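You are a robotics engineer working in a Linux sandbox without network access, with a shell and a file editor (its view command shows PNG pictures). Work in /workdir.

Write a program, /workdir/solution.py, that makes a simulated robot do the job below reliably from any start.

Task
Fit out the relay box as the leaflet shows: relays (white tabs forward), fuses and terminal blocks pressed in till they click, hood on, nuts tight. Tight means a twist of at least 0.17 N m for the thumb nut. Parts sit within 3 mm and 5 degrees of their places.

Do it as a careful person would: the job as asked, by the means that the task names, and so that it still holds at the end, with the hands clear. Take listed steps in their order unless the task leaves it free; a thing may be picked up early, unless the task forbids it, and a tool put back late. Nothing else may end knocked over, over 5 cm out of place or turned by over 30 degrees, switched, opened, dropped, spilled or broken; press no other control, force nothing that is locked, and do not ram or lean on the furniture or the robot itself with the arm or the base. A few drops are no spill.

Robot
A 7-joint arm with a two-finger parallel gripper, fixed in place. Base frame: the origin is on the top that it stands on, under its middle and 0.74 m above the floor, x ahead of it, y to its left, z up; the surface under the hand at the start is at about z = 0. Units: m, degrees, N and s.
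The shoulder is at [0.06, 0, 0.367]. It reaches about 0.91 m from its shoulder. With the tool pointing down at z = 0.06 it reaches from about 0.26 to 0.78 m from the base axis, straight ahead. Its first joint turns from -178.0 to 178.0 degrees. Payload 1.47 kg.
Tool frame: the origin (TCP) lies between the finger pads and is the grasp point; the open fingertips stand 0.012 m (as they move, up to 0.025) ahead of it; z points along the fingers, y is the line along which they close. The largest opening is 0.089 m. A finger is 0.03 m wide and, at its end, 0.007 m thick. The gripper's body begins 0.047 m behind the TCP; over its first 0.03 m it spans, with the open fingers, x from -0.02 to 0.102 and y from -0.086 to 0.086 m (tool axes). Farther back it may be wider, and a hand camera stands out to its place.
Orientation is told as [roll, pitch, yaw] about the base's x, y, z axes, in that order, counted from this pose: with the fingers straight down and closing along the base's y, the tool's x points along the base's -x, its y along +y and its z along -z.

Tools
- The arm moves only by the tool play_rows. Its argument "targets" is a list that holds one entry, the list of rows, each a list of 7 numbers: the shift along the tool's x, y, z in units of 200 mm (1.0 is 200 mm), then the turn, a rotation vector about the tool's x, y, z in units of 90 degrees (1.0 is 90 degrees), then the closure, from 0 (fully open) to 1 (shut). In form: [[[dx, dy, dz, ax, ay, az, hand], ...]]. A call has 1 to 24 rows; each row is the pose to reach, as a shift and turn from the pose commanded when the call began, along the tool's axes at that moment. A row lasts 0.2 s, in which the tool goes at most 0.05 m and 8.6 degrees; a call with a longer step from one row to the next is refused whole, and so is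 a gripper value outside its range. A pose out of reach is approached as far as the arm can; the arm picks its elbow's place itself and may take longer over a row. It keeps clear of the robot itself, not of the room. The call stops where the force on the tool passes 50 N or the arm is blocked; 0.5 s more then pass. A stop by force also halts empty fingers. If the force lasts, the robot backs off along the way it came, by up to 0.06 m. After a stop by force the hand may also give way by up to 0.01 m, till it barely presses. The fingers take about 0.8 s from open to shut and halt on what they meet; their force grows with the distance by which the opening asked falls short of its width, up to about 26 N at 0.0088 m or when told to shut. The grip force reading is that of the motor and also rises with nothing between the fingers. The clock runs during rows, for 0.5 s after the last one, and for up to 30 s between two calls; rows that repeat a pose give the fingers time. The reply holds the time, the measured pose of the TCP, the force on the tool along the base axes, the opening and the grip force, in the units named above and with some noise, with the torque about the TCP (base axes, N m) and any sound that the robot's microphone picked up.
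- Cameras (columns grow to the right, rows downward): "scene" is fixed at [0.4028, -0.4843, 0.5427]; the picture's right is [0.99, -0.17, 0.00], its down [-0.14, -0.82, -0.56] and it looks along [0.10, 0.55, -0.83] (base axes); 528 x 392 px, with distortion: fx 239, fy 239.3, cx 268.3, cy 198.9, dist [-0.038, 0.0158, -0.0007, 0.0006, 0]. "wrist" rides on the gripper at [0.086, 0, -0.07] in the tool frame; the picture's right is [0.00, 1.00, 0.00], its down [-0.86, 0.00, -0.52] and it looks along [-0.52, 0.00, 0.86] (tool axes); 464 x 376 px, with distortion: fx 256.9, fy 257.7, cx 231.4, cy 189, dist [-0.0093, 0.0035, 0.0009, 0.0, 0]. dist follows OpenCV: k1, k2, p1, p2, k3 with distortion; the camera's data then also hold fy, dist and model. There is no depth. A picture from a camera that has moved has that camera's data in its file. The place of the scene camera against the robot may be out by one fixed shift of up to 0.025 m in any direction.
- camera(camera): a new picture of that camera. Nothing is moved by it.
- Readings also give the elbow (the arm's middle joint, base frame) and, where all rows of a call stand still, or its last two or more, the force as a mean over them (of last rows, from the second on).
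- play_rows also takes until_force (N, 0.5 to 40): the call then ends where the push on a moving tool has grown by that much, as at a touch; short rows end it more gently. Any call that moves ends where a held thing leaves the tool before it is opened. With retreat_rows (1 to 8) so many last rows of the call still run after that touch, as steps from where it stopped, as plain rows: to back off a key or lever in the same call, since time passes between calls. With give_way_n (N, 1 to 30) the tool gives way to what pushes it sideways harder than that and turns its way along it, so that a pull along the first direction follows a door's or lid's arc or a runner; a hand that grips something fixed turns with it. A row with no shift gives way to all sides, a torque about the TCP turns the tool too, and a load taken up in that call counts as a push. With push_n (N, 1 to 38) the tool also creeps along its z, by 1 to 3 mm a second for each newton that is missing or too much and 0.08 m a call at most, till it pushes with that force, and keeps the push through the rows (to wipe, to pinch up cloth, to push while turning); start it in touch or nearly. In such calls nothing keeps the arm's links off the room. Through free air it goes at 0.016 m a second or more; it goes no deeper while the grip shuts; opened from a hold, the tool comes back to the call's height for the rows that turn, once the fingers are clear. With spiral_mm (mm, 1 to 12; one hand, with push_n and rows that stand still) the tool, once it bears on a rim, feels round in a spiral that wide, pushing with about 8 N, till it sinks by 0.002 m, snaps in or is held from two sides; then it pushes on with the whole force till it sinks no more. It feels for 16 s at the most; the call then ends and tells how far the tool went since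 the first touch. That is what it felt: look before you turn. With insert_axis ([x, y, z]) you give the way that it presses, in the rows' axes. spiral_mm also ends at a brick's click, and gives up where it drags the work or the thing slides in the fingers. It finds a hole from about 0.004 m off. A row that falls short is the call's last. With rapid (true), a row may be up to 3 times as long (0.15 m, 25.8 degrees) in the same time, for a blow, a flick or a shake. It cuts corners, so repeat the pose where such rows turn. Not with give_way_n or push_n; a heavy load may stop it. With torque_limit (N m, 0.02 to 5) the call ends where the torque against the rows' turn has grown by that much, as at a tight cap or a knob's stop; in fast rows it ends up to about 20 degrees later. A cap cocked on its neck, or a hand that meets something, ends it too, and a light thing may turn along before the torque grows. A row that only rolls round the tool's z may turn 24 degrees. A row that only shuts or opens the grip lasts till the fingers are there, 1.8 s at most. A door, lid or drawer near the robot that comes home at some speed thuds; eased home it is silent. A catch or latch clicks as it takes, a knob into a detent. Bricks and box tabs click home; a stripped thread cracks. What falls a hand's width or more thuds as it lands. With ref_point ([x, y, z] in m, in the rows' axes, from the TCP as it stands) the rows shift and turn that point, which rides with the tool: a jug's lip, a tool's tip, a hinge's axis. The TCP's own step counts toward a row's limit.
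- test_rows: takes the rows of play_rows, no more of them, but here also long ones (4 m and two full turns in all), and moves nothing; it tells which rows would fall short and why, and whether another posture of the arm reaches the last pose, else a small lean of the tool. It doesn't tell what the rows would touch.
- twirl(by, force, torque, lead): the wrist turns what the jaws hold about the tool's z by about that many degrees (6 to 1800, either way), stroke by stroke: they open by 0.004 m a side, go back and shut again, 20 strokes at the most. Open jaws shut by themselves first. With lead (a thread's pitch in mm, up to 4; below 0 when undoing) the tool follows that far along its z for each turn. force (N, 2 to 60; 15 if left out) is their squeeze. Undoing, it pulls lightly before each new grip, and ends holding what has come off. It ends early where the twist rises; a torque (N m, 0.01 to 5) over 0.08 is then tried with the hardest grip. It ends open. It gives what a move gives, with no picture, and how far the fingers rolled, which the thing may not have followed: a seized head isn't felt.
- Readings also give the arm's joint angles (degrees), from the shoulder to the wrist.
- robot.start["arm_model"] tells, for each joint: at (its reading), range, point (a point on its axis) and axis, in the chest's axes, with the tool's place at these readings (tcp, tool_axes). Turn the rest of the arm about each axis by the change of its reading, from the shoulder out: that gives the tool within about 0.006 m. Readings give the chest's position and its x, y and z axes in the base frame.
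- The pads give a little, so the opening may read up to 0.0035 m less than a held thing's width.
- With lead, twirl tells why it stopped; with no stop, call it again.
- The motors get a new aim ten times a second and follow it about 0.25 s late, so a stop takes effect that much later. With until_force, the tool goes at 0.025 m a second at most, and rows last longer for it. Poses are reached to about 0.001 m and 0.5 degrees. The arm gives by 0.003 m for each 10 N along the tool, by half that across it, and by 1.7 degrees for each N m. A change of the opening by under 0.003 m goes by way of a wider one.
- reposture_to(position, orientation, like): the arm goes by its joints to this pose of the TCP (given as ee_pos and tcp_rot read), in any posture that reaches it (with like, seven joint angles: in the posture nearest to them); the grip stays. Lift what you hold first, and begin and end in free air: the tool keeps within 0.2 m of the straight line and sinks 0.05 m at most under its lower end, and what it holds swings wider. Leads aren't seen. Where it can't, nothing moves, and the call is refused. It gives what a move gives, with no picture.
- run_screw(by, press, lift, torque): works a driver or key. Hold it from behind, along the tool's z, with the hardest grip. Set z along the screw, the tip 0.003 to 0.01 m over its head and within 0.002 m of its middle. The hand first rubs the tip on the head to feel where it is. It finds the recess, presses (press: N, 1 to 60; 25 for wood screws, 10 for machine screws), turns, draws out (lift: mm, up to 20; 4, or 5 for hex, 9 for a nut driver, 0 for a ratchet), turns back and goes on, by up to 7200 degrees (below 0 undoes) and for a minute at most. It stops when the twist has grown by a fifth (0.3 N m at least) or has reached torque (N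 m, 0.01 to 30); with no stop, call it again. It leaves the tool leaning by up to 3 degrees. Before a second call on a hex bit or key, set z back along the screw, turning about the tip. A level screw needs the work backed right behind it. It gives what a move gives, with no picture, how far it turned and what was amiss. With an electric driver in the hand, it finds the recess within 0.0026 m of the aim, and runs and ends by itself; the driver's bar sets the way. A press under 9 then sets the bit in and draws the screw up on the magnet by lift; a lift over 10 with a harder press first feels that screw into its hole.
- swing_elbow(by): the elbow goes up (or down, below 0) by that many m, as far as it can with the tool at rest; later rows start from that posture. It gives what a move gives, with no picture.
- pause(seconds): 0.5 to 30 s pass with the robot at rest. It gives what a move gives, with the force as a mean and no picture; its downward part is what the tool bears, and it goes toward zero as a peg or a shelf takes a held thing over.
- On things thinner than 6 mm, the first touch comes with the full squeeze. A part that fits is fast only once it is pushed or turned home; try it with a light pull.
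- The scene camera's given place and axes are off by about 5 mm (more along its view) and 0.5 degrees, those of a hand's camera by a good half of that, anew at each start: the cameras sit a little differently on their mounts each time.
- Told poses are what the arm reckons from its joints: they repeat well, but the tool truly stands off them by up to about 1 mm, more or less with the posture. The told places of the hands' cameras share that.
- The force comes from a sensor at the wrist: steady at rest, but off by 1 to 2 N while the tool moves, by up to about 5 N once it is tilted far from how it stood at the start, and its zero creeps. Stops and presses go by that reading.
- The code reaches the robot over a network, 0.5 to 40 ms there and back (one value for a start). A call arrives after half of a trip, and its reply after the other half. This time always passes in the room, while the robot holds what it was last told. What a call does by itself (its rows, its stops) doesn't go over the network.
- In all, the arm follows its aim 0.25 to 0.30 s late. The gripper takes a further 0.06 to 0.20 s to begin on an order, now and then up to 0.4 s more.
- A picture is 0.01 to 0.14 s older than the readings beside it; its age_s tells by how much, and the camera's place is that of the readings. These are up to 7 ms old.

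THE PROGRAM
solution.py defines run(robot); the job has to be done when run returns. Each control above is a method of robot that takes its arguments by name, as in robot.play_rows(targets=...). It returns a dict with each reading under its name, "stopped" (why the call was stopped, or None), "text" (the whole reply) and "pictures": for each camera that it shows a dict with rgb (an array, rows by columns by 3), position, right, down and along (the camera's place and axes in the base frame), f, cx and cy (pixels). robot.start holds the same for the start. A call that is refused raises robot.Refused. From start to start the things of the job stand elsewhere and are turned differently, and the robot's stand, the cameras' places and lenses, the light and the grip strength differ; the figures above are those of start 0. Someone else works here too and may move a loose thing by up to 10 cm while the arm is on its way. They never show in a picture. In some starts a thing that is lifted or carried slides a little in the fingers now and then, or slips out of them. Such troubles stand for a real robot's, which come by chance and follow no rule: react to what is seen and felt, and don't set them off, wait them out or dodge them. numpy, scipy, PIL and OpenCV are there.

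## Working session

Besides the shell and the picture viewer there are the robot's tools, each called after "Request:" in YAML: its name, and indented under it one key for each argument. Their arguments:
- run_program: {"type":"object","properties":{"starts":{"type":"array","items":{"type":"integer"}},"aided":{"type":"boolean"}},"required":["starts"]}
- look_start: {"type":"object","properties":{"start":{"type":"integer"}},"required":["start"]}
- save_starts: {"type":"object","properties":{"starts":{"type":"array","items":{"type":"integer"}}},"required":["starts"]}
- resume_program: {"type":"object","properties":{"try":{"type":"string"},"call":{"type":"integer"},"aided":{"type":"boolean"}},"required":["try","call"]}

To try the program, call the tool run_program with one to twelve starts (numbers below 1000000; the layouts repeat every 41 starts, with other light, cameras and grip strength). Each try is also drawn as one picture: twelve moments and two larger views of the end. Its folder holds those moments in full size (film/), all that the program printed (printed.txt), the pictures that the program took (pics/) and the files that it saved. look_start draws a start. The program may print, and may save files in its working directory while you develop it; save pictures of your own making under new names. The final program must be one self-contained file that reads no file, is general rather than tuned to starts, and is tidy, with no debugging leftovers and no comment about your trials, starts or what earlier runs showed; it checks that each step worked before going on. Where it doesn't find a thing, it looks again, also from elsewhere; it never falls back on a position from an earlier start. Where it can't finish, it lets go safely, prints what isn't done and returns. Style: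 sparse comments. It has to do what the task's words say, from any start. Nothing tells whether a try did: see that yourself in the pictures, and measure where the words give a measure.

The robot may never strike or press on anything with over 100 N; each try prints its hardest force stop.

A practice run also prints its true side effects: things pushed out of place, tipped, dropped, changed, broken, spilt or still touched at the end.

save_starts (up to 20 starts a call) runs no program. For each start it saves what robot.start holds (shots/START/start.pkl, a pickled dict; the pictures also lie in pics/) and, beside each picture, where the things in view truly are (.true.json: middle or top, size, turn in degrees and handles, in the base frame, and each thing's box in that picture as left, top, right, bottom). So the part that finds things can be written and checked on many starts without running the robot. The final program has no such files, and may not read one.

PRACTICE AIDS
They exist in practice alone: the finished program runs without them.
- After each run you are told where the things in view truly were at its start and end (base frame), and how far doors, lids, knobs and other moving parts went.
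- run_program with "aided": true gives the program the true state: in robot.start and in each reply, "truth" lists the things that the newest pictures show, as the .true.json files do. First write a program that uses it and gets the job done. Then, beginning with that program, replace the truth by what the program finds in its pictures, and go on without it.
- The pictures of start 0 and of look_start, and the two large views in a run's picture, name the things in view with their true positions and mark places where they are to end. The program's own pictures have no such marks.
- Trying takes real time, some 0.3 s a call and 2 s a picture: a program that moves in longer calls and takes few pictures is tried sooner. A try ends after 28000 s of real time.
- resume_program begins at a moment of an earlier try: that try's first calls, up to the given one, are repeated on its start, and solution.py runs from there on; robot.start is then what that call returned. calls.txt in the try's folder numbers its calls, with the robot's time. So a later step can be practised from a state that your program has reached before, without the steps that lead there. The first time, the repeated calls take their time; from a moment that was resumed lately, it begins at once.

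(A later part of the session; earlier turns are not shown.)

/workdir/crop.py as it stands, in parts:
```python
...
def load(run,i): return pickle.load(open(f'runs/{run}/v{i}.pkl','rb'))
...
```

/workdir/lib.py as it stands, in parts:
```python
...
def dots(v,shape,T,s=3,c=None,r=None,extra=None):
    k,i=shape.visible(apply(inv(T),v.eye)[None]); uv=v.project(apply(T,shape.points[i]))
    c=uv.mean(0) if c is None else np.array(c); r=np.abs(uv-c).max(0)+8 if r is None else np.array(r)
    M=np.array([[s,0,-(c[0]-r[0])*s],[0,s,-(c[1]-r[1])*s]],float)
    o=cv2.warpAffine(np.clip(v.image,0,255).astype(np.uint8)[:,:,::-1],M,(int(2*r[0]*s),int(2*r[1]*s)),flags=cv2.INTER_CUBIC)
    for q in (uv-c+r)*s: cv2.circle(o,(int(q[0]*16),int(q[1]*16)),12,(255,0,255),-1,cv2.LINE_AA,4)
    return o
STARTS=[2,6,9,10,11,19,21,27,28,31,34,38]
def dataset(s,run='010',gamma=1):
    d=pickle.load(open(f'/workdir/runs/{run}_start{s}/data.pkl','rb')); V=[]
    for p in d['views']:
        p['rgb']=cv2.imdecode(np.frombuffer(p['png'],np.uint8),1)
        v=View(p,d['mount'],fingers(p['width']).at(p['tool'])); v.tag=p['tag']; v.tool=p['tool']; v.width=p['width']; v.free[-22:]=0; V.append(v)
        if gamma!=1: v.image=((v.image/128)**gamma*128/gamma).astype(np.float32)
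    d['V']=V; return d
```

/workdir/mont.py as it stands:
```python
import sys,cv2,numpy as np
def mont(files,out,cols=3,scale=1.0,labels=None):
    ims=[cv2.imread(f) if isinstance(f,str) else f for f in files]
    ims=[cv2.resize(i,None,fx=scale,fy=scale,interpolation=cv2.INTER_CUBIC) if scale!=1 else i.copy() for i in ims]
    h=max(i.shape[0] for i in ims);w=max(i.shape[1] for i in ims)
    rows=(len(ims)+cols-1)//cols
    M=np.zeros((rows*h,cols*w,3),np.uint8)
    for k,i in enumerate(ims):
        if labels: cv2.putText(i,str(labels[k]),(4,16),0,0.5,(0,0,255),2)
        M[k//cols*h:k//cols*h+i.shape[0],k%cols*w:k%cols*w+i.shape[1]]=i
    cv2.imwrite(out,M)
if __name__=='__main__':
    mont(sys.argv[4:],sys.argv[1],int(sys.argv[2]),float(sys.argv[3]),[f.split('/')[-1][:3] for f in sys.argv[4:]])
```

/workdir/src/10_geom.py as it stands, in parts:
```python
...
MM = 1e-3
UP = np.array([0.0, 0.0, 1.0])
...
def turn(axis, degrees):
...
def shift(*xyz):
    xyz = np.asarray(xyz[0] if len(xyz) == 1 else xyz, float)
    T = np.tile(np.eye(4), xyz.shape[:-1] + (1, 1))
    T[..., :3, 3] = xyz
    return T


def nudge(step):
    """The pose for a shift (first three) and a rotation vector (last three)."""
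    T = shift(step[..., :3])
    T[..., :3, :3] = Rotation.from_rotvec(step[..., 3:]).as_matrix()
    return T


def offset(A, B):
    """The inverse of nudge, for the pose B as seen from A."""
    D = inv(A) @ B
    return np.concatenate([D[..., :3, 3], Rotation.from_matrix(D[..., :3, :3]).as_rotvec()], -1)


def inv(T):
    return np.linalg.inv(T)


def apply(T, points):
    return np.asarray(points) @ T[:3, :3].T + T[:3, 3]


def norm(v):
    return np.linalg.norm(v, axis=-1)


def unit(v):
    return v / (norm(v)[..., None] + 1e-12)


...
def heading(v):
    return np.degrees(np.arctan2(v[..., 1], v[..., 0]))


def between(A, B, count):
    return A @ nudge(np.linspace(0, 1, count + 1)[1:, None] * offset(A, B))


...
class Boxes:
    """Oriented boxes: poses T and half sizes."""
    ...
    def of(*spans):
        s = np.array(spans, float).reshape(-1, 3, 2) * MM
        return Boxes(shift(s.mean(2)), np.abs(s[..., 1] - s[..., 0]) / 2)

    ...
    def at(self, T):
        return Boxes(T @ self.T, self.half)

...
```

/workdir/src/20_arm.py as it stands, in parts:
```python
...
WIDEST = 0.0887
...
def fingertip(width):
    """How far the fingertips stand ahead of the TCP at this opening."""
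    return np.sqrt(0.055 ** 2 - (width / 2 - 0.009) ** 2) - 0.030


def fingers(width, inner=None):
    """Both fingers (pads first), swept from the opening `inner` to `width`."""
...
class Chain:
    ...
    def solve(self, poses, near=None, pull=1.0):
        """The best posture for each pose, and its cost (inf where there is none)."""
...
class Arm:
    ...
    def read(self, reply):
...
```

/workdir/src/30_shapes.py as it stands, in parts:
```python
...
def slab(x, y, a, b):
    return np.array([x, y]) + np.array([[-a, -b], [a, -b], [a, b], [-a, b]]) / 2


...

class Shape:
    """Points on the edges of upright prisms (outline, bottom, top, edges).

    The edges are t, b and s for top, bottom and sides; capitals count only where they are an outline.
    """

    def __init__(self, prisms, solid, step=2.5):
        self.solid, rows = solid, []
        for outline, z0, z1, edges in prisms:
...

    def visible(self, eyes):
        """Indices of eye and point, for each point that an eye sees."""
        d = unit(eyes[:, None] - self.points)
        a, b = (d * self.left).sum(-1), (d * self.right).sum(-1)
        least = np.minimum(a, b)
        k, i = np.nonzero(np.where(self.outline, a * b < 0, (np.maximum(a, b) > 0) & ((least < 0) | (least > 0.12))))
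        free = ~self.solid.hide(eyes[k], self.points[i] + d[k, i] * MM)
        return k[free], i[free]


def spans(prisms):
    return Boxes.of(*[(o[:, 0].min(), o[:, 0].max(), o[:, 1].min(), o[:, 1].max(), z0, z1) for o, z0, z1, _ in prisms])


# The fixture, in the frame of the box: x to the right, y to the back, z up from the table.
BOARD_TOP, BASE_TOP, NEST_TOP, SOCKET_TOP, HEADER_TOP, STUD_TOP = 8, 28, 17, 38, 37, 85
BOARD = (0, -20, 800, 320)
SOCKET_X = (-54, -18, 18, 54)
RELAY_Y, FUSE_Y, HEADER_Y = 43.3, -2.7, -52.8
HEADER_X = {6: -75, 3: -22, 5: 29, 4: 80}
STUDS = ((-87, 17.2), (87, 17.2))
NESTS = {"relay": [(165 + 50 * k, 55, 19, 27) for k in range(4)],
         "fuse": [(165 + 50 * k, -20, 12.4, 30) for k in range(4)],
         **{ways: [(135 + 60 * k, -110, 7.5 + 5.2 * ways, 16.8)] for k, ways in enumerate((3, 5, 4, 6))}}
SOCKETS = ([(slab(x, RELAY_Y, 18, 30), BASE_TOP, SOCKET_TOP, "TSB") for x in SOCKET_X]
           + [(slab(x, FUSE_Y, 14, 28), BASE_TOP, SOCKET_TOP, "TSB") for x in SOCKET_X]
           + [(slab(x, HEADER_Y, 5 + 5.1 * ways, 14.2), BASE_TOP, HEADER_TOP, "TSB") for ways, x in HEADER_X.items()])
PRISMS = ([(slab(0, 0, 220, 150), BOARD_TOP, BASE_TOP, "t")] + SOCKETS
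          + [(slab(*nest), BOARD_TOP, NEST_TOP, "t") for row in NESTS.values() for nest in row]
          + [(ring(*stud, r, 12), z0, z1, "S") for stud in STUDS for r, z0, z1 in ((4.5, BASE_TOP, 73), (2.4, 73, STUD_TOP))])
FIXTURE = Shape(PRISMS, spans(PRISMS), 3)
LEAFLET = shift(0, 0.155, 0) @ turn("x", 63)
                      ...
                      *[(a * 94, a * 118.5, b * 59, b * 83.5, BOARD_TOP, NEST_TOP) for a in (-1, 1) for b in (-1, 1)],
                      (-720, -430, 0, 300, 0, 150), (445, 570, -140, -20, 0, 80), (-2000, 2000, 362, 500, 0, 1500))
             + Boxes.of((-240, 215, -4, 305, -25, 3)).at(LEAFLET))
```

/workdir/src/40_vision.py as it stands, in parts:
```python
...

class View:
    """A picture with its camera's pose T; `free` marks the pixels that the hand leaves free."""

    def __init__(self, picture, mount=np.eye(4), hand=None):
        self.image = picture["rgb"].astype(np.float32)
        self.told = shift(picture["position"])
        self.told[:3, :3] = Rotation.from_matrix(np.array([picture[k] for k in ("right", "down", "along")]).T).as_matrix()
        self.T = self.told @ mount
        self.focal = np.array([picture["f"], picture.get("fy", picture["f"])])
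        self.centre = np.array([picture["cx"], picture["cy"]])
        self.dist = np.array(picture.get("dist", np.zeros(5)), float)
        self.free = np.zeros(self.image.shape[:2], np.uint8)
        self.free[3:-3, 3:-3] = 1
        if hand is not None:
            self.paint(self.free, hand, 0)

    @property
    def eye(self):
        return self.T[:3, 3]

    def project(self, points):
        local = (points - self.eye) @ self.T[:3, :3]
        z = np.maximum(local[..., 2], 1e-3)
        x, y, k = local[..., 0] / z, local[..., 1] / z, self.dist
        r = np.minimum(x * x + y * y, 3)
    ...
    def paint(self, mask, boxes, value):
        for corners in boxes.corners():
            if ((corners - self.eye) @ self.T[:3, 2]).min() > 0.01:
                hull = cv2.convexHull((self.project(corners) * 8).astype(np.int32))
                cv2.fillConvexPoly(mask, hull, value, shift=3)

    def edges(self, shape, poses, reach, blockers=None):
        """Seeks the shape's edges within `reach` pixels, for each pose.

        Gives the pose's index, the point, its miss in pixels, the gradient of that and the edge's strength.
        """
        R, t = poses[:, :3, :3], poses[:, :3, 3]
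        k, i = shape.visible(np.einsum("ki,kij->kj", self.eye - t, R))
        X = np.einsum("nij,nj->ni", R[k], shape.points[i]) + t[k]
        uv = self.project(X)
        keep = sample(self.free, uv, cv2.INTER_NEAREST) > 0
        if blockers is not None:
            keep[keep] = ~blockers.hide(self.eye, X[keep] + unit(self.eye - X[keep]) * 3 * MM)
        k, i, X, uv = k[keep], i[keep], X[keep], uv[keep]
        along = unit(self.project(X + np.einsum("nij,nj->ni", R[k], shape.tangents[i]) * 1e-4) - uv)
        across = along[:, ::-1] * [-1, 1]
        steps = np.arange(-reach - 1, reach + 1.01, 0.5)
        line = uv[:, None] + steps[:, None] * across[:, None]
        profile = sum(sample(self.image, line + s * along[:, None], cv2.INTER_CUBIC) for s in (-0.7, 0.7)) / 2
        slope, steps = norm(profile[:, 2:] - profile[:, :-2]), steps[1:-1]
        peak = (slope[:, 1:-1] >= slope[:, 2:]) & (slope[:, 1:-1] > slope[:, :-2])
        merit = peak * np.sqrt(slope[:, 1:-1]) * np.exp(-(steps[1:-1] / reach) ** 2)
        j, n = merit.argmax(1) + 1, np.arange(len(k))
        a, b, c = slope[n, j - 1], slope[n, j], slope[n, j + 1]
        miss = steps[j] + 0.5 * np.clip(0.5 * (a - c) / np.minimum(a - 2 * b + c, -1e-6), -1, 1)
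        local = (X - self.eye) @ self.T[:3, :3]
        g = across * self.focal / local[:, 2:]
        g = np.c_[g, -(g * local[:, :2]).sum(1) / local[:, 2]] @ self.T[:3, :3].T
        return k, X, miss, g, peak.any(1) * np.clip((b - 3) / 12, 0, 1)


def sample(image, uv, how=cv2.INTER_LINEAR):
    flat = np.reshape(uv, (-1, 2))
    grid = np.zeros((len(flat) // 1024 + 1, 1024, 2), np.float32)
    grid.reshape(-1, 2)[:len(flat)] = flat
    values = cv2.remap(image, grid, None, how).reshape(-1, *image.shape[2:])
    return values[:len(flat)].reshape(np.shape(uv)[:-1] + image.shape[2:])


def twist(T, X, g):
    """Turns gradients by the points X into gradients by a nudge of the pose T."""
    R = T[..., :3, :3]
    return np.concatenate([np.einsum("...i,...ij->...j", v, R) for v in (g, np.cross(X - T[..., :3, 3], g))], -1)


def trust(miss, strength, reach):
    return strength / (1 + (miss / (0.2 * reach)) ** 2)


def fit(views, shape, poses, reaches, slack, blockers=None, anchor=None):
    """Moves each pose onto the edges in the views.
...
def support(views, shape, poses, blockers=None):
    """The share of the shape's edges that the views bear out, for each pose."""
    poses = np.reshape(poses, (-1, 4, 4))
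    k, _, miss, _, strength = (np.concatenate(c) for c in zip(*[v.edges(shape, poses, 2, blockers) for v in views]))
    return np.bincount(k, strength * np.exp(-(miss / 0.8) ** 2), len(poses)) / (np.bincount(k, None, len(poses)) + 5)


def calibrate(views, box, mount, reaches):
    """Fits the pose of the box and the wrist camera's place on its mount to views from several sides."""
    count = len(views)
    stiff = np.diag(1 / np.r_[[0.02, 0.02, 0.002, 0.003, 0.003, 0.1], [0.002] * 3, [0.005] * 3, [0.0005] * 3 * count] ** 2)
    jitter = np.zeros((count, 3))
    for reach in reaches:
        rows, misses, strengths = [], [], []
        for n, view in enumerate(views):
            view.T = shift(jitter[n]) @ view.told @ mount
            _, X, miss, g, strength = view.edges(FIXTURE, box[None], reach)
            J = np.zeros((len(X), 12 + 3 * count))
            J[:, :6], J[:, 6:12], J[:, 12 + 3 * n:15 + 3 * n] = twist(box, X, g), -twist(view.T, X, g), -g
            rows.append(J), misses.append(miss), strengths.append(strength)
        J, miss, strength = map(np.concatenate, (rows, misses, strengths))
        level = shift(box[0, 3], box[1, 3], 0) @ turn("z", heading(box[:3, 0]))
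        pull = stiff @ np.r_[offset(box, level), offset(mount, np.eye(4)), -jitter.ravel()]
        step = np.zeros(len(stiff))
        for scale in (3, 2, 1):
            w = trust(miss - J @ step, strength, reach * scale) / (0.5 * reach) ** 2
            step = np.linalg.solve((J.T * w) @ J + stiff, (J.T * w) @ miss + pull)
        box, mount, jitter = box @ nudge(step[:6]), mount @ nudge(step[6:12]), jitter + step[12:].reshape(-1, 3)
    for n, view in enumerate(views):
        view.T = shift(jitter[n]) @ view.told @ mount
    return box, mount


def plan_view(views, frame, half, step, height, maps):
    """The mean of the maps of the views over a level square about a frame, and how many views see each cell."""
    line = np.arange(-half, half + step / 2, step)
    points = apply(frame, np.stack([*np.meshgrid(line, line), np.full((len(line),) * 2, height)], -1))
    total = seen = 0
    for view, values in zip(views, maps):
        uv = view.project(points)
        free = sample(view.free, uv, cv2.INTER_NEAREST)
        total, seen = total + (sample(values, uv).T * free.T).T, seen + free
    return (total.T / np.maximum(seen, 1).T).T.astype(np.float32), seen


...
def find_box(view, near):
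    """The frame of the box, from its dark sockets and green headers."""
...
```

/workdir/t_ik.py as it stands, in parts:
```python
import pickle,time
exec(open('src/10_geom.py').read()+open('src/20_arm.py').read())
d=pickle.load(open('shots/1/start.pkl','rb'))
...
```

```bash
cd /workdir && python - <<'E'
import re
s=open('src/30_shapes.py').read()
s=s.replace("BOARD_TOP, BASE_TOP, NEST_TOP, SOCKET_TOP, HEADER_TOP, STUD_TOP = 8, 28, 17, 38, 37, 85","BOARD_TOP, BASE_TOP, NEST_TOP, SOCKET_TOP, STUD_TOP = 8, 27, 17, 37, 85")
s=s.replace("43.3, -2.7, -52.8","43, -3, -53").replace("((-87, 17.2), (87, 17.2))","((-87, 17), (87, 17))").replace("55, 19, 27)","55, 19, 26)").replace("-20, 12.4, 30)","-20, 12, 30)").replace("7.5 + 5.2 * ways, 16.8","8 + 5.08 * ways, 16")
s=s.replace("5 + 5.1 * ways, 14.2), BASE_TOP, HEADER_TOP","5.6 + 5.08 * ways, 13.8), BASE_TOP, SOCKET_TOP").replace("RELAY_Y, 18, 30","RELAY_Y, 17.8, 29.7").replace("FUSE_Y, 14, 28","FUSE_Y, 13.7, 27.6").replace("slab(0, 0, 220, 150)","slab(0, 0, 219.5, 149.5)")
s=s.replace("(445, 570, -140, -20, 0, 80)","(435, 565, -155, -25, 0, 80), (540, 900, -400, -100, 0, 80)")
open('src/30_shapes.py','w').write(s)
E
cat > t_cal.py <<'E'
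from lib import *
out={}
for s in STARTS:
    d=dataset(s); V=d['V']
    b4,m4=calibrate(V[:4],d['box'],d['mount'],(4,3,2,2,1.5))
    b9,m9=calibrate(V[:9],b4,m4,(4,3,2,2,1.5))
    W=[v for v in V if len(v.edges(FIXTURE,b9[None],2)[0])>150]
    bA,mA=calibrate(W,b9,m9,(4,3,2,2,1.5))
    print(s,*[(offset(mA,m)*1e3).round(1) for m in (m4,m9)],*[(offset(bA,b)*1e3).round(1)[[0,1,2,5]] for b in (b4,b9)],(bA[2,3]*1e3).round(1))
    out[s]=(bA,mA)
    if s in (28,34):
        for v in W[:14]: print('  ',v.tag[0][:8] if isinstance(v.tag,tuple) else v.tag,((v.eye-(v.told@mA)[:3,3])*1e3).round(1),(offset(v.told@mA,v.T)*1e3).round(1)[:3],support([v],FIXTURE,bA).round(2),v.focal,v.dist)
pickle.dump(out,open('cal.pkl','wb'))
E
python t_cal.py
```

```text
2 [ 0.3 -0.2  0.2 -0.2 -1.   1.7] [-0.1 -0.4  0.4 -0.2  0.1  0.5] [-0.1  0.  -0.5 -1.9] [-0.1  0.  -0.7 -0.2] 0.3
6 [ 0.2 -0.7  0.9  1.  -1.7  2.6] [ 0.2  0.2 -0.5  0.9 -0.7  0.6] [ 0.1 -0.2 -1.4 -2.7] [ 0.3  0.2  0.3 -0.5] 0.5
9 [-0.4 -0.9  2.8 -1.   0.9 -1.8] [-0.  -0.  -0.1 -0.9  0.1  0.1] [-0.4  0.6 -2.8  2. ] [ 0.1 -0.1  0.1  0.4] -0.2
10 [ 0.5 -0.1 -0.3 -0.8 -1.5  1.9] [ 0.1 -0.1 -0.2 -0.5 -0.6 -0.2] [-0.   0.1  0.1 -2.1] [0.1 0.1 0.2 0.3] 0.5
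11 [ 0.5 -0.7  0.8 -0.2 -1.7  2.8] [ 0.1 -0.2  0.2 -0.3 -0.2  1.1] [ 0.  -0.  -0.9 -3.4] [ 0.1 -0.  -0.2 -1.3] -0.8
19 [-0.4 -0.3 -1.  -1.2  1.6 -4.9] [ 0.   0.2 -1.3 -0.9 -0.4 -0.6] [ 0.  -0.6  0.1  5.6] [-0.1 -0.   0.7  0.9] 1.9
21 [ 0.2 -0.5  0.9  0.  -0.7  0.8] [-0.1 -0.1  0.4  0.3  0.7 -0.4] [-0.2 -0.1 -1.2 -0.8] [ 0.  -0.1 -0.5  0.8] 0.1
27 [ 0.9 -0.2 -0.1 -0.9 -3.1  4. ] [ 0.1 -0.3  0.1 -0.8 -0.8  0.3] [-0.1  0.3 -0.2 -4.7] [-0.1  0.2 -0.2 -0.2] 0.3
28 [ 0.4  1.6  4.3  2.1 -6.9  7.7] [-0.3  1.1  1.7  0.8 -0.3 -0.9] [  0.1   1.9  -3.1 -10.3] [ 0.3  0.2 -1.5  0.4] -3.8
   fix [-0.   0.2  0.9] [ 0.1  0.3 -0.8] [0.89] [256.9 257.7] [-0.01  0.    0.    0.    0.  ]
   fix [-1.4  0.9  0.1] [-1.3  0.8  0.7] [0.58] [256.9 257.7] [-0.01  0.    0.    0.    0.  ]
   fix [ 0.7 -1.6 -0.4] [-0.4 -1.7 -0.5] [0.84] [256.9 257.7] [-0.01  0.    0.    0.    0.  ]
   fix [-0.4  1.  -0.1] [-0.2 -0.8 -0.6] [0.64] [256.9 257.7] [-0.01  0.    0.    0.    0.  ]
   survey [-0.  -0.6  0.9] [-0.1  0.8 -0.7] [0.86] [256.9 257.7] [-0.01  0.    0.    0.    0.  ]
   survey [-0.1 -0.9  0.6] [ 0.1  1.  -0.3] [0.87] [256.9 257.7] [-0.01  0.    0.    0.    0.  ]
   survey [ 1.3 -0.6  0.3] [ 1.3 -0.5 -0.4] [0.97] [256.9 257.7] [-0.01  0.    0.    0.    0.  ]
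   survey [ 0.8 -0.6  0.4] [ 1.  -0.1 -0.4] [0.9] [256.9 257.7] [-0.01  0.    0.    0.    0.  ]
   clear ho [ 0.9 -0.2 -0.2] [ 0.5 -0.7 -0.4] [0.77] [256.9 257.7] [-0.01  0.    0.    0.    0.  ]
   thumb nu [-0.1  0.4 -1.2] [-0.2 -0.7  1.1] [0.79] [256.9 257.7] [-0.01  0.    0.    0.    0.  ]
   three-wa [-0.3  0.1  0. ] [-0.   0.3  0.1] [0.75] [256.9 257.7] [-0.01  0.    0.    0.    0.  ]
   three-wa [-0.7 -1.9 -1.4] [-1.9 -0.5  1.5] [0.46] [256.9 257.7] [-0.01  0.    0.    0.    0.  ]
   four-way [0.2 0.1 0.2] [ 0.2 -0.  -0.2] [0.81] [256.9 257.7] [-0.01  0.    0.    0.    0.  ]
   four-way [-0.1  1.4 -0.2] [-0.1  0.9  1.1] [0.46] [256.9 257.7] [-0.01  0.    0.    0.    0.  ]
31 [-0.2 -1.4  1.3 -0.7  1.3 -1.4] [-0.1 -0.2  0.1 -0.3  0.3  0.4] [-0.1 -0.4 -2.   2. ] [-0.1  0.1 -0.4  0.3] 0.3
34 [ 1.4  0.2  4.4 -0.5 -3.2  1.9] [ 0.1 -0.2  0.6 -0.  -0.4 -0.7] [ 1.8  0.8 -3.9 -3. ] [ 0.  -0.  -0.6  1.1] -0.6
   fix [-0.1 -0.2  0.3] [-0.2 -0.  -0.3] [0.87] [256.9 257.7] [-0.01  0.    0.    0.    0.  ]
   fix [ 0.2 -0.   0.1] [ 0.1 -0.1 -0.2] [0.86] [256.9 257.7] [-0.01  0.    0.    0.    0.  ]
   fix [ 0.1  0.1 -0. ] [-0.1 -0.   0. ] [0.88] [256.9 257.7] [-0.01  0.    0.    0.    0.  ]
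   fix [-0.   0.   0.1] [-0.   0.  -0.1] [0.82] [256.9 257.7] [-0.01  0.    0.    0.    0.  ]
   survey [ 0.2  0.4 -0.4] [ 0.3 -0.5  0.3] [0.87] [256.9 257.7] [-0.01  0.    0.    0.    0.  ]
   survey [-0.1 -0.2 -0.2] [-0.2 -0.   0.2] [0.88] [256.9 257.7] [-0.01  0.    0.    0.    0.  ]
   survey [-0.1 -0.4 -0.1] [-0.3  0.3  0.2] [0.95] [256.9 257.7] [-0.01  0.    0.    0.    0.  ]
   survey [-0.2 -0.3  0.1] [-0.3  0.2 -0. ] [0.91] [256.9 257.7] [-0.01  0.    0.    0.    0.  ]
   clear ho [-0.5  0.3  0.3] [ 0.3  0.6 -0.1] [0.88] [256.9 257.7] [-0.01  0.    0.    0.    0.  ]
   clear ho [ 0.3  0.1 -0.7] [ 0.3 -0.6  0.5] [0.76] [256.9 257.7] [-0.01  0.    0.    0.    0.  ]
   thumb nu [ 0.4  0.  -0.3] [ 0.1 -0.5  0.1] [0.81] [256.9 257.7] [-0.01  0.    0.    0.    0.  ]
   thumb nu [-0.6  0.  -0. ] [-0.2 -0.4 -0.4] [0.77] [256.9 257.7] [-0.01  0.    0.    0.    0.  ]
   white fu [ 0.1  0.3 -0. ] [-0.1  0.2  0.3] [0.72] [256.9 257.7] [-0.01  0.    0.    0.    0.  ]
   four-way [ 0.7 -0.6 -0.1] [-0.6  0.4  0.6] [0.87] [256.9 257.7] [-0.01  0.    0.    0.    0.  ]
38 [ 0.  -0.3  0.3  0.   0.1  1.3] [-0.3  0.3 -0.4  0.3  1.7 -0.3] [ 0.2 -0.  -0.5 -0.8] [ 0.3 -0.   0.3  1.2] -0.2
```

```bash
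cd /workdir && python - <<'E'
from lib import *
cal=pickle.load(open('cal.pkl','rb'))
d=dataset(38); ims=[]
for v in d['V'][6:8]:
    v.T=v.told@cal[38][1]
    w=v.width/2/MM; z=fingertip(v.width)/MM
    P=[(slab(0,s*(w+3.25),31,6.5),z-40,z,'tsb') for s in(-1,1)]
    im=v.image.copy(); v.image=255*(im/255)**0.6
    ims.append(dots(v,Shape(P,Boxes.of((0,1,0,1,0,1)),1.5),v.tool,4,(90,290),(90,85)))
mont(ims,'v/m.png',2)
E
```

```text
(no output)
```

View /workdir/v/m.png

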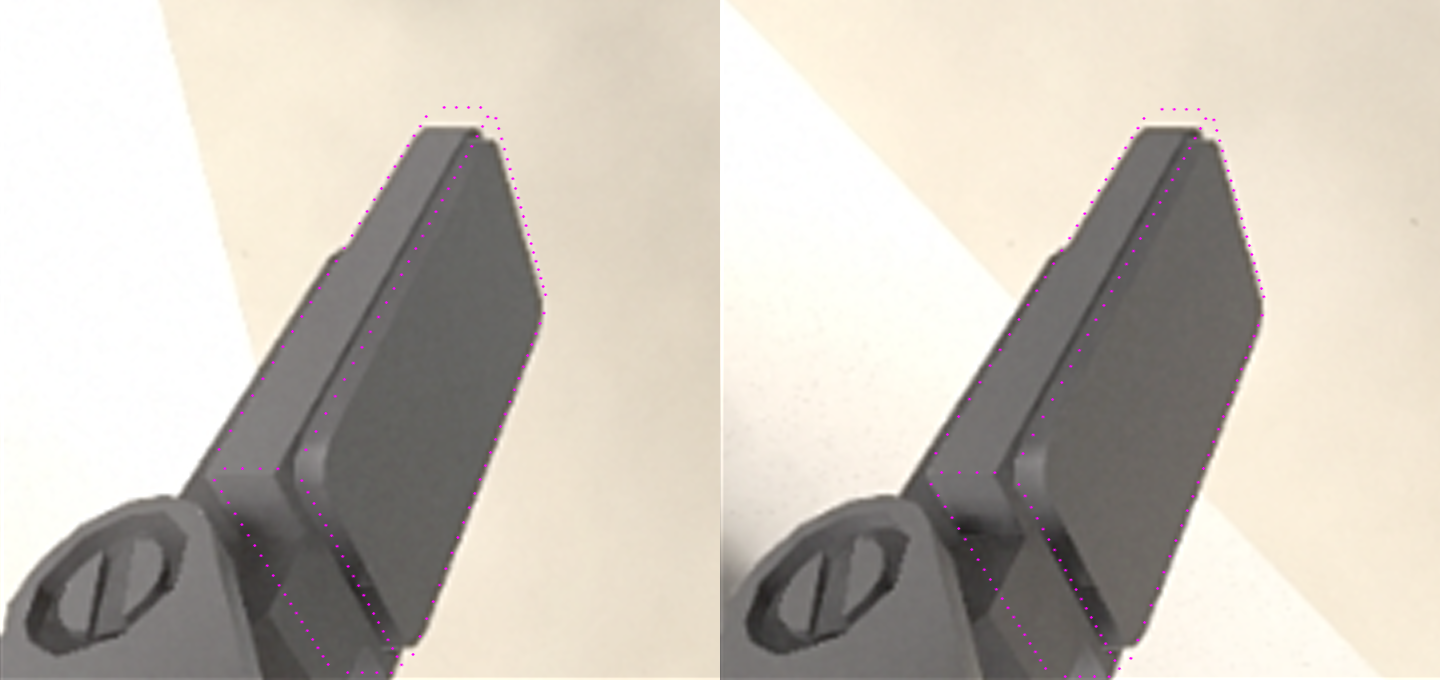

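```bash
cd /workdir && python - <<'E'
s=open('src/30_shapes.py').read()
a=s.index('class Shape:'); b=s.index('    def visible')
s=s[:a]+'''def outlines(prisms):
    """The edges of upright prisms (outline, bottom, top, which): two ends, two normals, whether only an outline.

    t, b and s choose the top, bottom and side edges; capitals count only where they are an outline.
    """
    for outline, z0, z1, which in prisms:
        low, high = (np.c_[outline, np.full(len(outline), z)] for z in (z0, z1))
        side = unit(np.cross(np.roll(low, -1, 0) - low, UP))
        for i in range(len(low)):
            for key, *edge in (("t", high[i - 1], high[i], side[i - 1], UP), ("b", low[i - 1], low[i], side[i - 1], -UP),
                               ("s", low[i], high[i], side[i - 1], side[i])):
                if key in which.lower():
                    yield *edge, key not in which


class Shape:
    """Points along edges, and the boxes that make up the solid."""

    def __init__(self, edges, solid, step=2.5):
        self.solid, rows = solid, []
        for a, b, m, n, outline in edges:
            count = max(1, int(norm(b - a) / step))
            rows += [[*(a + u / (count + 1) * (b - a)) * MM, *unit(b - a), *m, *n, outline] for u in range(1, count + 1)]
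        self.points, self.tangents, self.left, self.right, outline = np.split(np.array(rows), [3, 6, 9, 12], 1)
        self.outline = outline[:, 0] > 0

'''+s[b:]
s=s.replace("Shape(PRISMS, spans(PRISMS), 3)","Shape(outlines(PRISMS), spans(PRISMS), 3)")
open('src/30_shapes.py','w').write(s)
E
cat > t_fing.py <<'E'
from lib import *
cal=pickle.load(open('cal.pkl','rb'))
S=np.array([[(9,44.35,11.2),(-9,44.35,11.2)],[(-14.5,44.35,6),(-14.5,44.35,-22)],[(15.5,50.85,6),(15.5,50.85,-8)],[(14.3,46.8,10.8),(14.3,50.2,10.8)]],float)
DIR=np.array([(0,0,1),(1,0,0),(0,1,0),(.7,0,.7)])
def shape(S): return Shape([(a*[1,s,1],b*[1,s,1],-UP,-UP,False) for a,b in S for s in(-1,1)],Boxes.of(),0.8)
D=[]
for s in STARTS:
    d=dataset(s); V=d['V'][:9]; cam=d['camera']
    C=np.array([offset(cam,inv(v.tool)@v.told) for v in V]); cam=cam@nudge(np.median(C,0))
    for v in V: v.T=cam@cal[s][1]; v.free[:]=1
    D.append((s,V,cam)); 
print(C.std(0)*1e3)
for reach in (5,4,3,2,2):
    sh=shape(S); R=[]
    for s,V,cam in D:
        _,X,miss,g,st=(np.concatenate(c) for c in zip(*[v.edges(sh,np.eye(4)[None],reach) for v in V]))
        mid=S.mean(1)*MM; A=X.copy(); A[:,1]=abs(A[:,1]); sg=np.sign(X[:,1])
        own=np.argmin([norm(np.cross(A-a*MM,unit(b-a))) for a,b in S],0)
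        dirs=DIR[own]*np.c_[np.ones(len(X)),sg,np.ones(len(X))]; e=miss/(g*dirs).sum(1)/MM
        R.append([[np.median(e[(own==k)&(sg==q)&(st>.5)]) for q in(-1,1)] for k in range(4)])
    R=np.array(R); good=[i for i,(s,_,_) in enumerate(D) if s!=28]
    S+=(R[good].mean((0,2))[:,None]*DIR)[:,None]
print(S.reshape(4,-1)); 
sh=shape(S)
for (s,V,cam),r in zip(D,R):
    T=fit(V,sh,np.eye(4),(5,4,3,2,1.5),(.002,.002,.002,1e-4,1e-4,.005),anchor=np.eye(4))
    print(s,r.ravel(),offset(np.eye(4),T[0])*1e3,support(V,sh,T))
E
python t_fing.py
```

```text
[0.59 0.3  0.19 0.94 0.81 0.55]
[[  9.    44.35  10.32  -9.    44.35  10.32]
 [-14.05  44.35   6.   -14.05  44.35 -22.  ]
 [ 15.5   51.82   6.    15.5   51.82  -8.  ]
 [ 14.43  46.8   10.93  14.43  50.2   10.93]]
2 [ 1.52 -1.29 -1.92  1.62 -0.69  0.85  0.39  0.32] [0.05 0.78 0.13 0.   0.01 0.18] [0.9]
6 [ 0.44  0.33 -1.73  2.24 -0.91  0.66 -0.54 -0.41] [ 0.02  0.83 -0.95 -0.   -0.01 -1.9 ] [0.88]
9 [-0.26  0.36  0.81 -0.1   0.24 -0.09  0.38  0.38] [ 0.24 -0.17  0.09 -0.   -0.01  0.51] [0.87]
10 [ 0.44 -1.48 -0.89  1.27 -0.28  0.67 -0.01 -0.02] [ 0.25  0.52 -0.47 -0.01  0.01  1.28] [0.9]
11 [ 1.3   1.02  0.18  0.46  0.15  0.29 -0.72 -0.52] [0.34 0.07 1.24 0.01 0.   0.31] [0.91]
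19 [-0.99 -1.05  0.36  0.37  0.19  0.16 -0.27 -0.29] [ 0.31  0.02 -0.97 -0.   -0.    0.54] [0.87]
21 [ 0.3  -0.33 -0.81 -0.53 -0.42 -0.22 -0.05 -0.23] [-0.52  0.17  0.02  0.    0.01  3.13] [0.91]
27 [ 0.43 -1.69 -1.89  0.94 -0.95  0.24 -0.6  -0.55] [-0.49  0.6  -0.59 -0.    0.   -1.46] [0.89]
28 [  nan  1.81 -2.09 -0.8  -0.32 -0.61   nan -0.46] [-1.43  0.22  4.31  0.    0.01 -2.18] [0.93]
31 [ 0.23 -0.14  0.08  0.56  0.23  0.39  0.55  0.63] [ 0.41  0.09  0.11  0.    0.01 -0.39] [0.91]
34 [ 1.78 -0.41 -1.03  1.23 -0.42  0.6   0.95  0.67] [ 0.16  0.58  0.74 -0.    0.    3.55] [0.92]
38 [ 0.85 -1.32 -2.02  0.8  -0.92  0.23 -0.39 -0.42] [-0.56  0.58 -0.16 -0.    0.01 -1.12] [0.91]
numpy/_core/fromnumeric.py:3860: RuntimeWarning: Mean of empty slice.
  return _methods._mean(a, axis=axis, dtype=dtype,
numpy/_core/_methods.py:144: RuntimeWarning: invalid value encountered in scalar divide
  ret = ret.dtype.type(ret / rcount)
```

```bash
cd /workdir && python - <<'E'
from lib import *
d=dataset(38); cam=d['camera']
for p,v in list(zip(d['views'],d['V']))[:14]:
    T=v.told@inv(cam)
    print((T[:3,3]-v.tool[:3,3])*1e3,(offset(v.tool,T)*1e3),'aim-tool',offset(v.tool,p['aim'])*1e3,p.get('age_s'),np.round(p['along'],5))
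print([k for k in d['views'][0]])
E
sed -n 1,12p runs/010_start38/calls.txt | cut -c1-150
```

```text
[0.62 0.57 0.17] [-0.05  0.83 -0.2   0.52 -1.09 -0.41] aim-tool [ 0.72  0.34 -0.04  0.96 -0.   -3.36] 0.107 [ 0.2  -0.17 -0.97]
[ 0.66 -0.63 -0.57] [ 0.95  0.37  0.35 -1.85  0.9  -0.35] aim-tool [-0.12  0.08 -0.07 -1.75 -0.    0.  ] 0.12 [-0.67  0.24 -0.71]
[ 0.42 -0.84  0.02] [ 0.75 -0.56 -0.02 -0.6   0.89 -0.11] aim-tool [ 0.16 -0.9  -0.58 -1.75 -0.   -1.75] 0.104 [ 0.09  0.51 -0.86]
[ 1.22 -0.26 -0.36] [ 0.46  1.18  0.25 -1.4  -1.42  0.41] aim-tool [ 0.21 -0.14  0.16  2.64  1.75 -3.38] 0.108 [-0.35 -0.62 -0.7 ]
[ 1.33  0.07 -0.29] [ 0.21  1.3   0.37 -0.82 -1.58  0.51] aim-tool [-0.26  0.32  0.1   2.23  0.   -1.68] 0.106 [-0.04 -0.26 -0.96]
[ 0.13 -0.22  0.03] [-0.03 -0.25 -0.05  0.77 -1.05  0.59] aim-tool [ 0.36  0.09 -0.11  3.55 -3.49 -2.99] 0.122 [-0.  0. -1.]
[0.71 0.45 0.1 ] [ 0.08  0.84 -0.07  0.82 -1.26  0.2 ] aim-tool [-0.1   0.01 -0.04  0.06 -1.75 -2.99] 0.118 [-0. -0. -1.]
[ 0.89  0.28 -0.15] [ 0.07  0.93  0.18 -0.59 -0.95 -0.05] aim-tool [-0.08 -0.27 -0.21 -2.23 -3.49  1.68] 0.123 [ 0.04 -0.25 -0.97]
[0.83 0.12 0.19] [ 0.02  0.84 -0.2  -0.2  -1.72 -0.67] aim-tool [-0.71 -0.59 -0.47 -2.23 -3.49  1.68] 0.115 [ 0.04 -0.26 -0.97]
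[-0.03 -0.6  -0.6 ] [ 0.54 -0.43  0.48  0.08 -0.    0.62] aim-tool [ 0.22 -0.43 -0.3  -3.49  1.75 -0.  ] 0.105 [ 0.55  0.45 -0.7 ]
[ 0.19 -0.81 -0.03] [ 0.79 -0.05  0.26 -0.06  0.8  -0.64] aim-tool [-0.67  1.41 -0.22  1.27  1.74  1.68] 0.124 [-0.05  0.26 -0.97]
[ 1.18 -0.18 -0.19] [ 0.07  1.19  0.17 -1.32 -2.39  1.11] aim-tool [-0.21 -0.09  0.23  0.   -3.49 -0.  ] 0.127 [-0.12 -0.7  -0.71]
[ 1.54 -0.13 -0.51] [ 0.49  1.4   0.67 -1.22 -0.94 -0.55] aim-tool [-0.27  0.03  0.3  -2.22  3.49  1.68] 0.108 [-0.13 -0.23 -0.96]
[ 0.54 -0.88 -0.4 ] [ 1.09 -0.03  0.14 -1.2   1.23  0.01] aim-tool [-0.5  -0.36  0.04  1.75 -0.   -0.  ] 0.119 [-0.36  0.61 -0.71]
['position', 'right', 'down', 'along', 'f', 'cx', 'cy', 'fy', 'dist', 'model', 'age_s', 'png', 'tool', 'aim', 'width', 'tag', 'joints', 'rgb']
1 1.9 s reposture_to
2 1.9 s camera
3 5.8 s reposture_to
4 5.8 s camera
5 8.5 s reposture_to
6 8.5 s camera
7 11.9 s reposture_to
8 12.0 s camera
9 13.7 s reposture_to
10 13.8 s camera
11 17.0 s reposture_to
12 17.0 s camera
```

```bash
cd /workdir && cat > t_cal2.py <<'E'
from lib import *
cal=pickle.load(open('cal.pkl','rb'))
S=np.array([[(9,44.35,10.3),(-9,44.35,10.3)],[(-14.05,44.35,6),(-14.05,44.35,-22)],[(15.5,51.8,6),(15.5,51.8,-8)],[(14.4,46.8,10.9),(14.4,50.2,10.9)]],float)
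sh=Shape([(a*[1,s,1],b*[1,s,1],-UP,-UP,False) for a,b in S for s in(-1,1)],Boxes.of(),0.8)
for s in STARTS:
    if s==28: continue
    d=dataset(s); V=d['V']; b,m=cal[s]
    W=[v for v in V if len(v.edges(FIXTURE,b[None],2)[0])>150]; out=[]
    for mode in (0,1):
        if mode:
            for v in W: v.told=v.tool@d['camera']
        bA,mA=calibrate(W,b,m,(4,3,2,2,1.5))
        j=np.array([v.eye-(v.told@mA)[:3,3] for v in W])*1e3
        if not mode: out.append(np.array([(inv(v.tool)@v.told)[:3,3] for v in W]).mean(0)*1e3)
        out+=[j.std(0),(bA[:3,3]*1e3).round(1)]
    F=[]
    for v in V[:9]: v.T=d['camera']@mA; v.free[:]=1; F.append(v)
    T=fit(F,sh,np.eye(4),(5,4,3,2,1.5),(.002,.002,.002,1e-4,1e-4,.005),anchor=np.eye(4))
    print(s,*out,offset(np.eye(4),T[0])[:3]*1e3)
E
python t_cal2.py
```

```text
2 [ 86.28   0.04 -70.07] [0.2  0.21 0.26] [467.4  14.9   0.2] [0.2  0.25 0.19] [466.7  14.3   0. ] [-0.21  0.12  0.42]
6 [ 86.22   0.09 -70.03] [0.31 0.33 0.22] [ 379.4 -338.7    0.4] [0.39 0.28 0.23] [ 380.1 -339.     0.3] [ 0.08  0.07 -0.75]
9 [ 86.35  -0.08 -70.08] [0.2  0.25 0.4 ] [319.5 340.3  -0.2] [0.19 0.27 0.23] [319.8 340.1   0.1] [-0.2   0.17 -0.  ]
10 [ 86.42  -0.05 -70.13] [0.26 0.32 0.27] [431.3  50.7   0.5] [0.28 0.31 0.32] [430.9  50.    0.5] [-0.26  0.02 -0.35]
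11 [ 86.48  -0.04 -70.05] [0.26 0.3  0.37] [319.4 341.   -0.8] [0.2  0.33 0.28] [319.8 340.5  -0.9] [-0.11  0.14  1.36]
19 [ 86.38  -0.05 -70.04] [0.3  0.41 0.56] [395.   85.8   1.9] [0.29 0.38 0.29] [395.9  84.7   1.2] [-0.08 -0.01 -0.72]
21 [ 86.17   0.01 -70.12] [0.21 0.28 0.24] [420.6 339.2   0.1] [0.24 0.27 0.27] [420.5 339.8  -0.3] [-0.02  0.14  0.64]
27 [ 86.06   0.17 -70.1 ] [0.25 0.28 0.25] [432.6  49.1   0.3] [0.3  0.28 0.3 ] [431.4  49.3   0.7] [-0.33 -0.03 -0.27]
31 [ 86.36  -0.05 -70.03] [0.27 0.36 0.38] [466.1  15.1   0.3] [0.29 0.29 0.31] [466.2  14.4   0.1] [-0.2   0.04  0.29]
34 [ 86.36   0.13 -70.03] [0.28 0.31 0.29] [321.  340.6  -0.6] [0.27 0.21 0.27] [320.3 339.8  -0.6] [-0.28  0.06  0.81]
38 [ 86.23   0.12 -70.17] [0.25 0.34 0.37] [396.1  84.4  -0.2] [0.19 0.34 0.24] [395.5  84.9  -0.1] [-0.24  0.06  0.05]
```

```bash
cd /workdir && python - <<'E'
s=open('src/30_shapes.py').read()
s=s.replace('''# The fixture, in''','''# Outlines of the open fingers, as the wrist camera sees them.
FINGERTIPS = Shape([(np.array(a) * [1, side, 1], np.array(b) * [1, side, 1], -UP, -UP, False) for side in (-1, 1)
                    for a, b in (((9, 44.35, 10.4), (-9, 44.35, 10.4)), ((-14.2, 44.35, 6), (-14.2, 44.35, -22)),
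                                 ((15.4, 51.8, 6), (15.4, 51.8, -8)), ((14.3, 46.8, 11), (14.3, 50.2, 11)))], Boxes.of(), 1)

# The fixture, in''')
open('src/30_shapes.py','w').write(s)
s=open('src/40_vision.py').read()
a=s.index('    """A picture with'); b=s.index('    @property')
s=s[:a]+'''    """A picture with its camera's pose T; `free` marks the pixels that the hand leaves free."""

    def __init__(self, picture, tool=None, camera=None, width=WIDEST):
        self.image = picture["rgb"].astype(np.float32)
        self.focal = np.array([picture["f"], picture.get("fy", picture["f"])])
        self.centre = np.array([picture["cx"], picture["cy"]])
        self.dist = np.array(picture.get("dist", np.zeros(5)), float)
        self.tool, self.T = tool, told_pose(picture) if tool is None else tool @ camera
        self.free = np.zeros(self.image.shape[:2], np.uint8)
        self.free[3:-3, 3:-3] = 1
        if tool is not None:
            self.free[-24:] = 0
            self.paint(self.free, fingers(width).at(tool), 0)

'''+s[b:]
s=s.replace('''class View:''','''def told_pose(picture):
    T = shift(picture["position"])
    T[:3, :3] = Rotation.from_matrix(np.array([picture[k] for k in ("right", "down", "along")]).T).as_matrix()
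    return T


class View:''')
s=s.replace("keep = sample(self.free, uv, cv2.INTER_NEAREST) > 0","keep = (sample(self.free, uv, cv2.INTER_NEAREST) > 0) | (shape is FINGERTIPS)")
a=s.index('def calibrate'); b=s.index('def plan_view')
s=s[:a]+'''def camera_by_fingers(view):
    """The wrist camera's pose in the tool frame, from where it sees the open fingers."""
    starts = view.tool @ shift(4 * MM * np.array(list(product((-1, 0, 1), repeat=3))))
    tools = fit([view], FINGERTIPS, starts, (7, 6, 4, 3, 2, 1.5), (0.003, 0.003, 0.003, 1e-5, 1e-5, 1e-3))
    return inv(tools[support([view], FINGERTIPS, tools).argmax()]) @ view.T


def calibrate(views, box, camera):
    """Fits the pose of the box and the camera's pose on the hand to views from several sides."""
    count, first = len(views), camera
    slack = [0.02, 0.02, 0.001, 0.002, 0.002, 0.1] + [0.001] * 3 + [0.005] * 3 + [0.0004] * 3 * count
    stiff, jitter = np.diag(1 / np.square(slack)), np.zeros((count, 3))
    for reach in (4, 3, 3, 2, 2, 1.5):
        rows = []
        for n, view in enumerate(views):
            tool = shift(jitter[n]) @ view.tool
            view.T = tool @ camera
            for shape, pose in ((FIXTURE, box), (FINGERTIPS, tool)):
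                _, X, miss, g, strength = view.edges(shape, pose[None], reach)
                J = np.zeros((len(X), len(slack)))
                J[:, 6:12] = -twist(view.T, X, g)
                if shape is FIXTURE:
                    J[:, :6], J[:, 12 + 3 * n:15 + 3 * n] = twist(box, X, g), -g
                rows.append((J, miss, strength if shape is FIXTURE else strength / 10))
        J, miss, strength = (np.concatenate(column) for column in zip(*rows))
        pull = stiff @ np.r_[offset(box, level(box, 0)), offset(camera, first), -jitter.ravel()]
        step = np.zeros(len(slack))
        for scale in (3, 2, 1):
            w = trust(miss - J @ step, strength, reach * scale) / (0.5 * reach) ** 2
            step = np.linalg.solve((J.T * w) @ J + stiff, (J.T * w) @ miss + pull)
        box, camera, jitter = box @ nudge(step[:6]), camera @ nudge(step[6:12]), jitter + step[12:].reshape(-1, 3)
    for n, view in enumerate(views):
        view.T = shift(jitter[n]) @ view.tool @ camera
    return box, camera


'''+s[b:]
open('src/40_vision.py','w').write(s)
s=open('src/10_geom.py').read()
s=s.replace('''def between(''','''def level(T, z):
    return shift(T[0, 3], T[1, 3], z) @ turn("z", heading(T[:3, 0]))


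def between(''')
open('src/10_geom.py','w').write(s)
s=open('lib.py').read()
a=s.index('def dataset')
s=s[:a]+'''import os
CAL=pickle.load(open('/workdir/cal3.pkl','rb')) if os.path.exists('/workdir/cal3.pkl') else {}
def dataset(s,run='010',raw=False):
    d=pickle.load(open(f'/workdir/runs/{run}_start{s}/data.pkl','rb')); V=[]
    if s in CAL and not raw: d['box'],d['camera']=CAL[s]
    for p in d['views']:
        p['rgb']=cv2.imdecode(np.frombuffer(p['png'],np.uint8),1)
        v=View(p,p['tool'],d['camera'],p['width']); v.tag=p['tag']; v.width=p['width']; V.append(v)
    d['V']=V; return d
'''
open('lib.py','w').write(s)
E
cat > t_cal.py <<'E'
from lib import *
out={}
for s in STARTS:
    d=dataset(s,raw=True); t=time.time()
    cam=camera_by_fingers(d['V'][0]); V=[View(p,p['tool'],cam) for p in d['views']]
    sc,b=find_box(V[0],level(d['box'],0)@shift(.02,-.02,0)@turn('z',2))
    b4,m4=calibrate(V[:4],b,cam); b9,m9=calibrate(V[:9],b4,m4); t=time.time()-t
    for v in V: v.T=v.tool@m9
    W=[v for v in V if len(v.edges(FIXTURE,b9[None],2)[0])>150]
    bA,mA=calibrate(W,b9,m9)
    j=np.array([v.eye-(v.tool@mA)[:3,3] for v in W])*1e3
    print(s,round(sc,2),*[(offset(mA,m)*1e3).round(1) for m in (m4,m9)],*[(offset(bA,b)*1e3).round(1)[[0,1,2,5]] for b in (b9,)],(bA[:3,3]*1e3).round(1),heading(b9[:3,0]).round(2),j.std(0),round(t,1))
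    out[s]=(b9,m9)
pickle.dump(out,open('cal3.pkl','wb'))
E
python t_cal.py
```

```text
2 0.87 [-0.1 -0.1 -0.  -0.5  0.6 -0.6] [-0.  -0.  -0.  -0.   0.1  0.2] [ 0.1 -0.1 -0.1  0.2] [466.7  14.3   0.3] -44.96 [0.19 0.24 0.17] 0.9
6 0.77 [ 0.2  0.  -0.1  1.4 -0.9  1.6] [ 0.1  0.1 -0.1  0.7 -0.4  0.3] [ 0.3  0.1 -0.1 -0.2] [ 380.1 -339.    -0.4] -179.92 [0.41 0.25 0.22] 0.8
9 0.86 [ 0.1 -0.  -0.  -0.1 -0.4  0.3] [-0.  -0.   0.  -0.6 -0.  -0.3] [-0.2 -0.1 -0.1  0.5] [319.8 340.1   0. ] 0.06 [0.22 0.23 0.21] 0.8
10 0.76 [ 0.  -0.1 -0.  -0.3 -0.2 -0. ] [ 0.1 -0.1  0.  -0.3 -0.6 -0.4] [-0.1  0.  -0.   0.4] [430.9  50.    0.1] -44.89 [0.26 0.32 0.3 ] 0.8
11 0.79 [ 0.1 -0.  -0.  -0.1 -0.3  0.8] [ 0.  -0.  -0.   0.   0.1  0.2] [0.1 0.1 0.1 0. ] [319.8 340.4   0.2] 0.11 [0.23 0.37 0.27] 0.8
19 0.85 [ 0.  -0.1 -0.  -0.5 -0.6 -1.4] [ 0.1 -0.1  0.  -0.7 -0.8 -0.9] [-0.  -0.1 -0.3  1.1] [395.8  84.7   0.4] -44.99 [0.23 0.42 0.27] 0.8
21 0.81 [-0.3  0.   0.  -0.   1.4 -2.6] [-0.1  0.1  0.   0.7  0.7 -0.4] [ 0.1 -0.2 -0.1  0.7] [420.4 339.8   0.2] -0.0 [0.19 0.27 0.25] 0.8
27 0.86 [ 0.4 -0.1  0.  -0.6 -2.   3. ] [ 0.1 -0.1  0.  -0.8 -0.6 -0.2] [-0.1  0.3 -0.3  0.2] [431.4  49.3   0.3] -45.04 [0.26 0.32 0.27] 0.8
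28 0.9 [-0.3  0.  -0.   0.6  1.4 -1.1] [-0.2  0.  -0.   0.4  1.2 -0.6] [ 0.  -0.2 -0.2  0.9] [ 339.9 -270.3    0.3] -90.0 [0.27 0.36 0.34] 0.7
31 0.81 [ 0.  -0.1 -0.  -0.2  0.   0.2] [-0.  -0.1 -0.  -0.4  0.1  0.3] [ 0.1  0.  -0.3  0.1] [466.2  14.4   0.3] -44.94 [0.29 0.26 0.28] 0.7
34 0.88 [-0.  -0.1  0.  -0.3 -0.2 -0.9] [-0.   0.  -0.  -0.1  0.1 -0.6] [ 0.1 -0.1 -0.2  1.2] [320.4 339.8   0. ] -0.0 [0.22 0.22 0.23] 0.8
38 0.87 [-0.1 -0.   0.   0.1  0.8  0.1] [-0.3  0.  -0.   0.1  1.6 -1. ] [ 0.1 -0.1 -0.1  1.7] [395.5  84.9  -0.1] -44.93 [0.18 0.35 0.23] 0.8
```

```bash
cd /workdir && python - <<'E'
from lib import *
ims=[]
for s in STARTS:
    d=dataset(s); v=[v for v in d['V'] if v.tag=='leaflet'][0]
    x,y=np.meshgrid(np.arange(70,230,.5),np.arange(130,10,-.5))
    P=apply(d['box']@LEAFLET,np.stack([x,y,0*x],-1)*MM)
    ims.append(np.clip(sample(v.image,v.project(P),cv2.INTER_CUBIC),0,255).astype(np.uint8)[:,:,::-1])
mont(ims,'v/m.png',4,1,STARTS)
E
```

```text
(no output)
```

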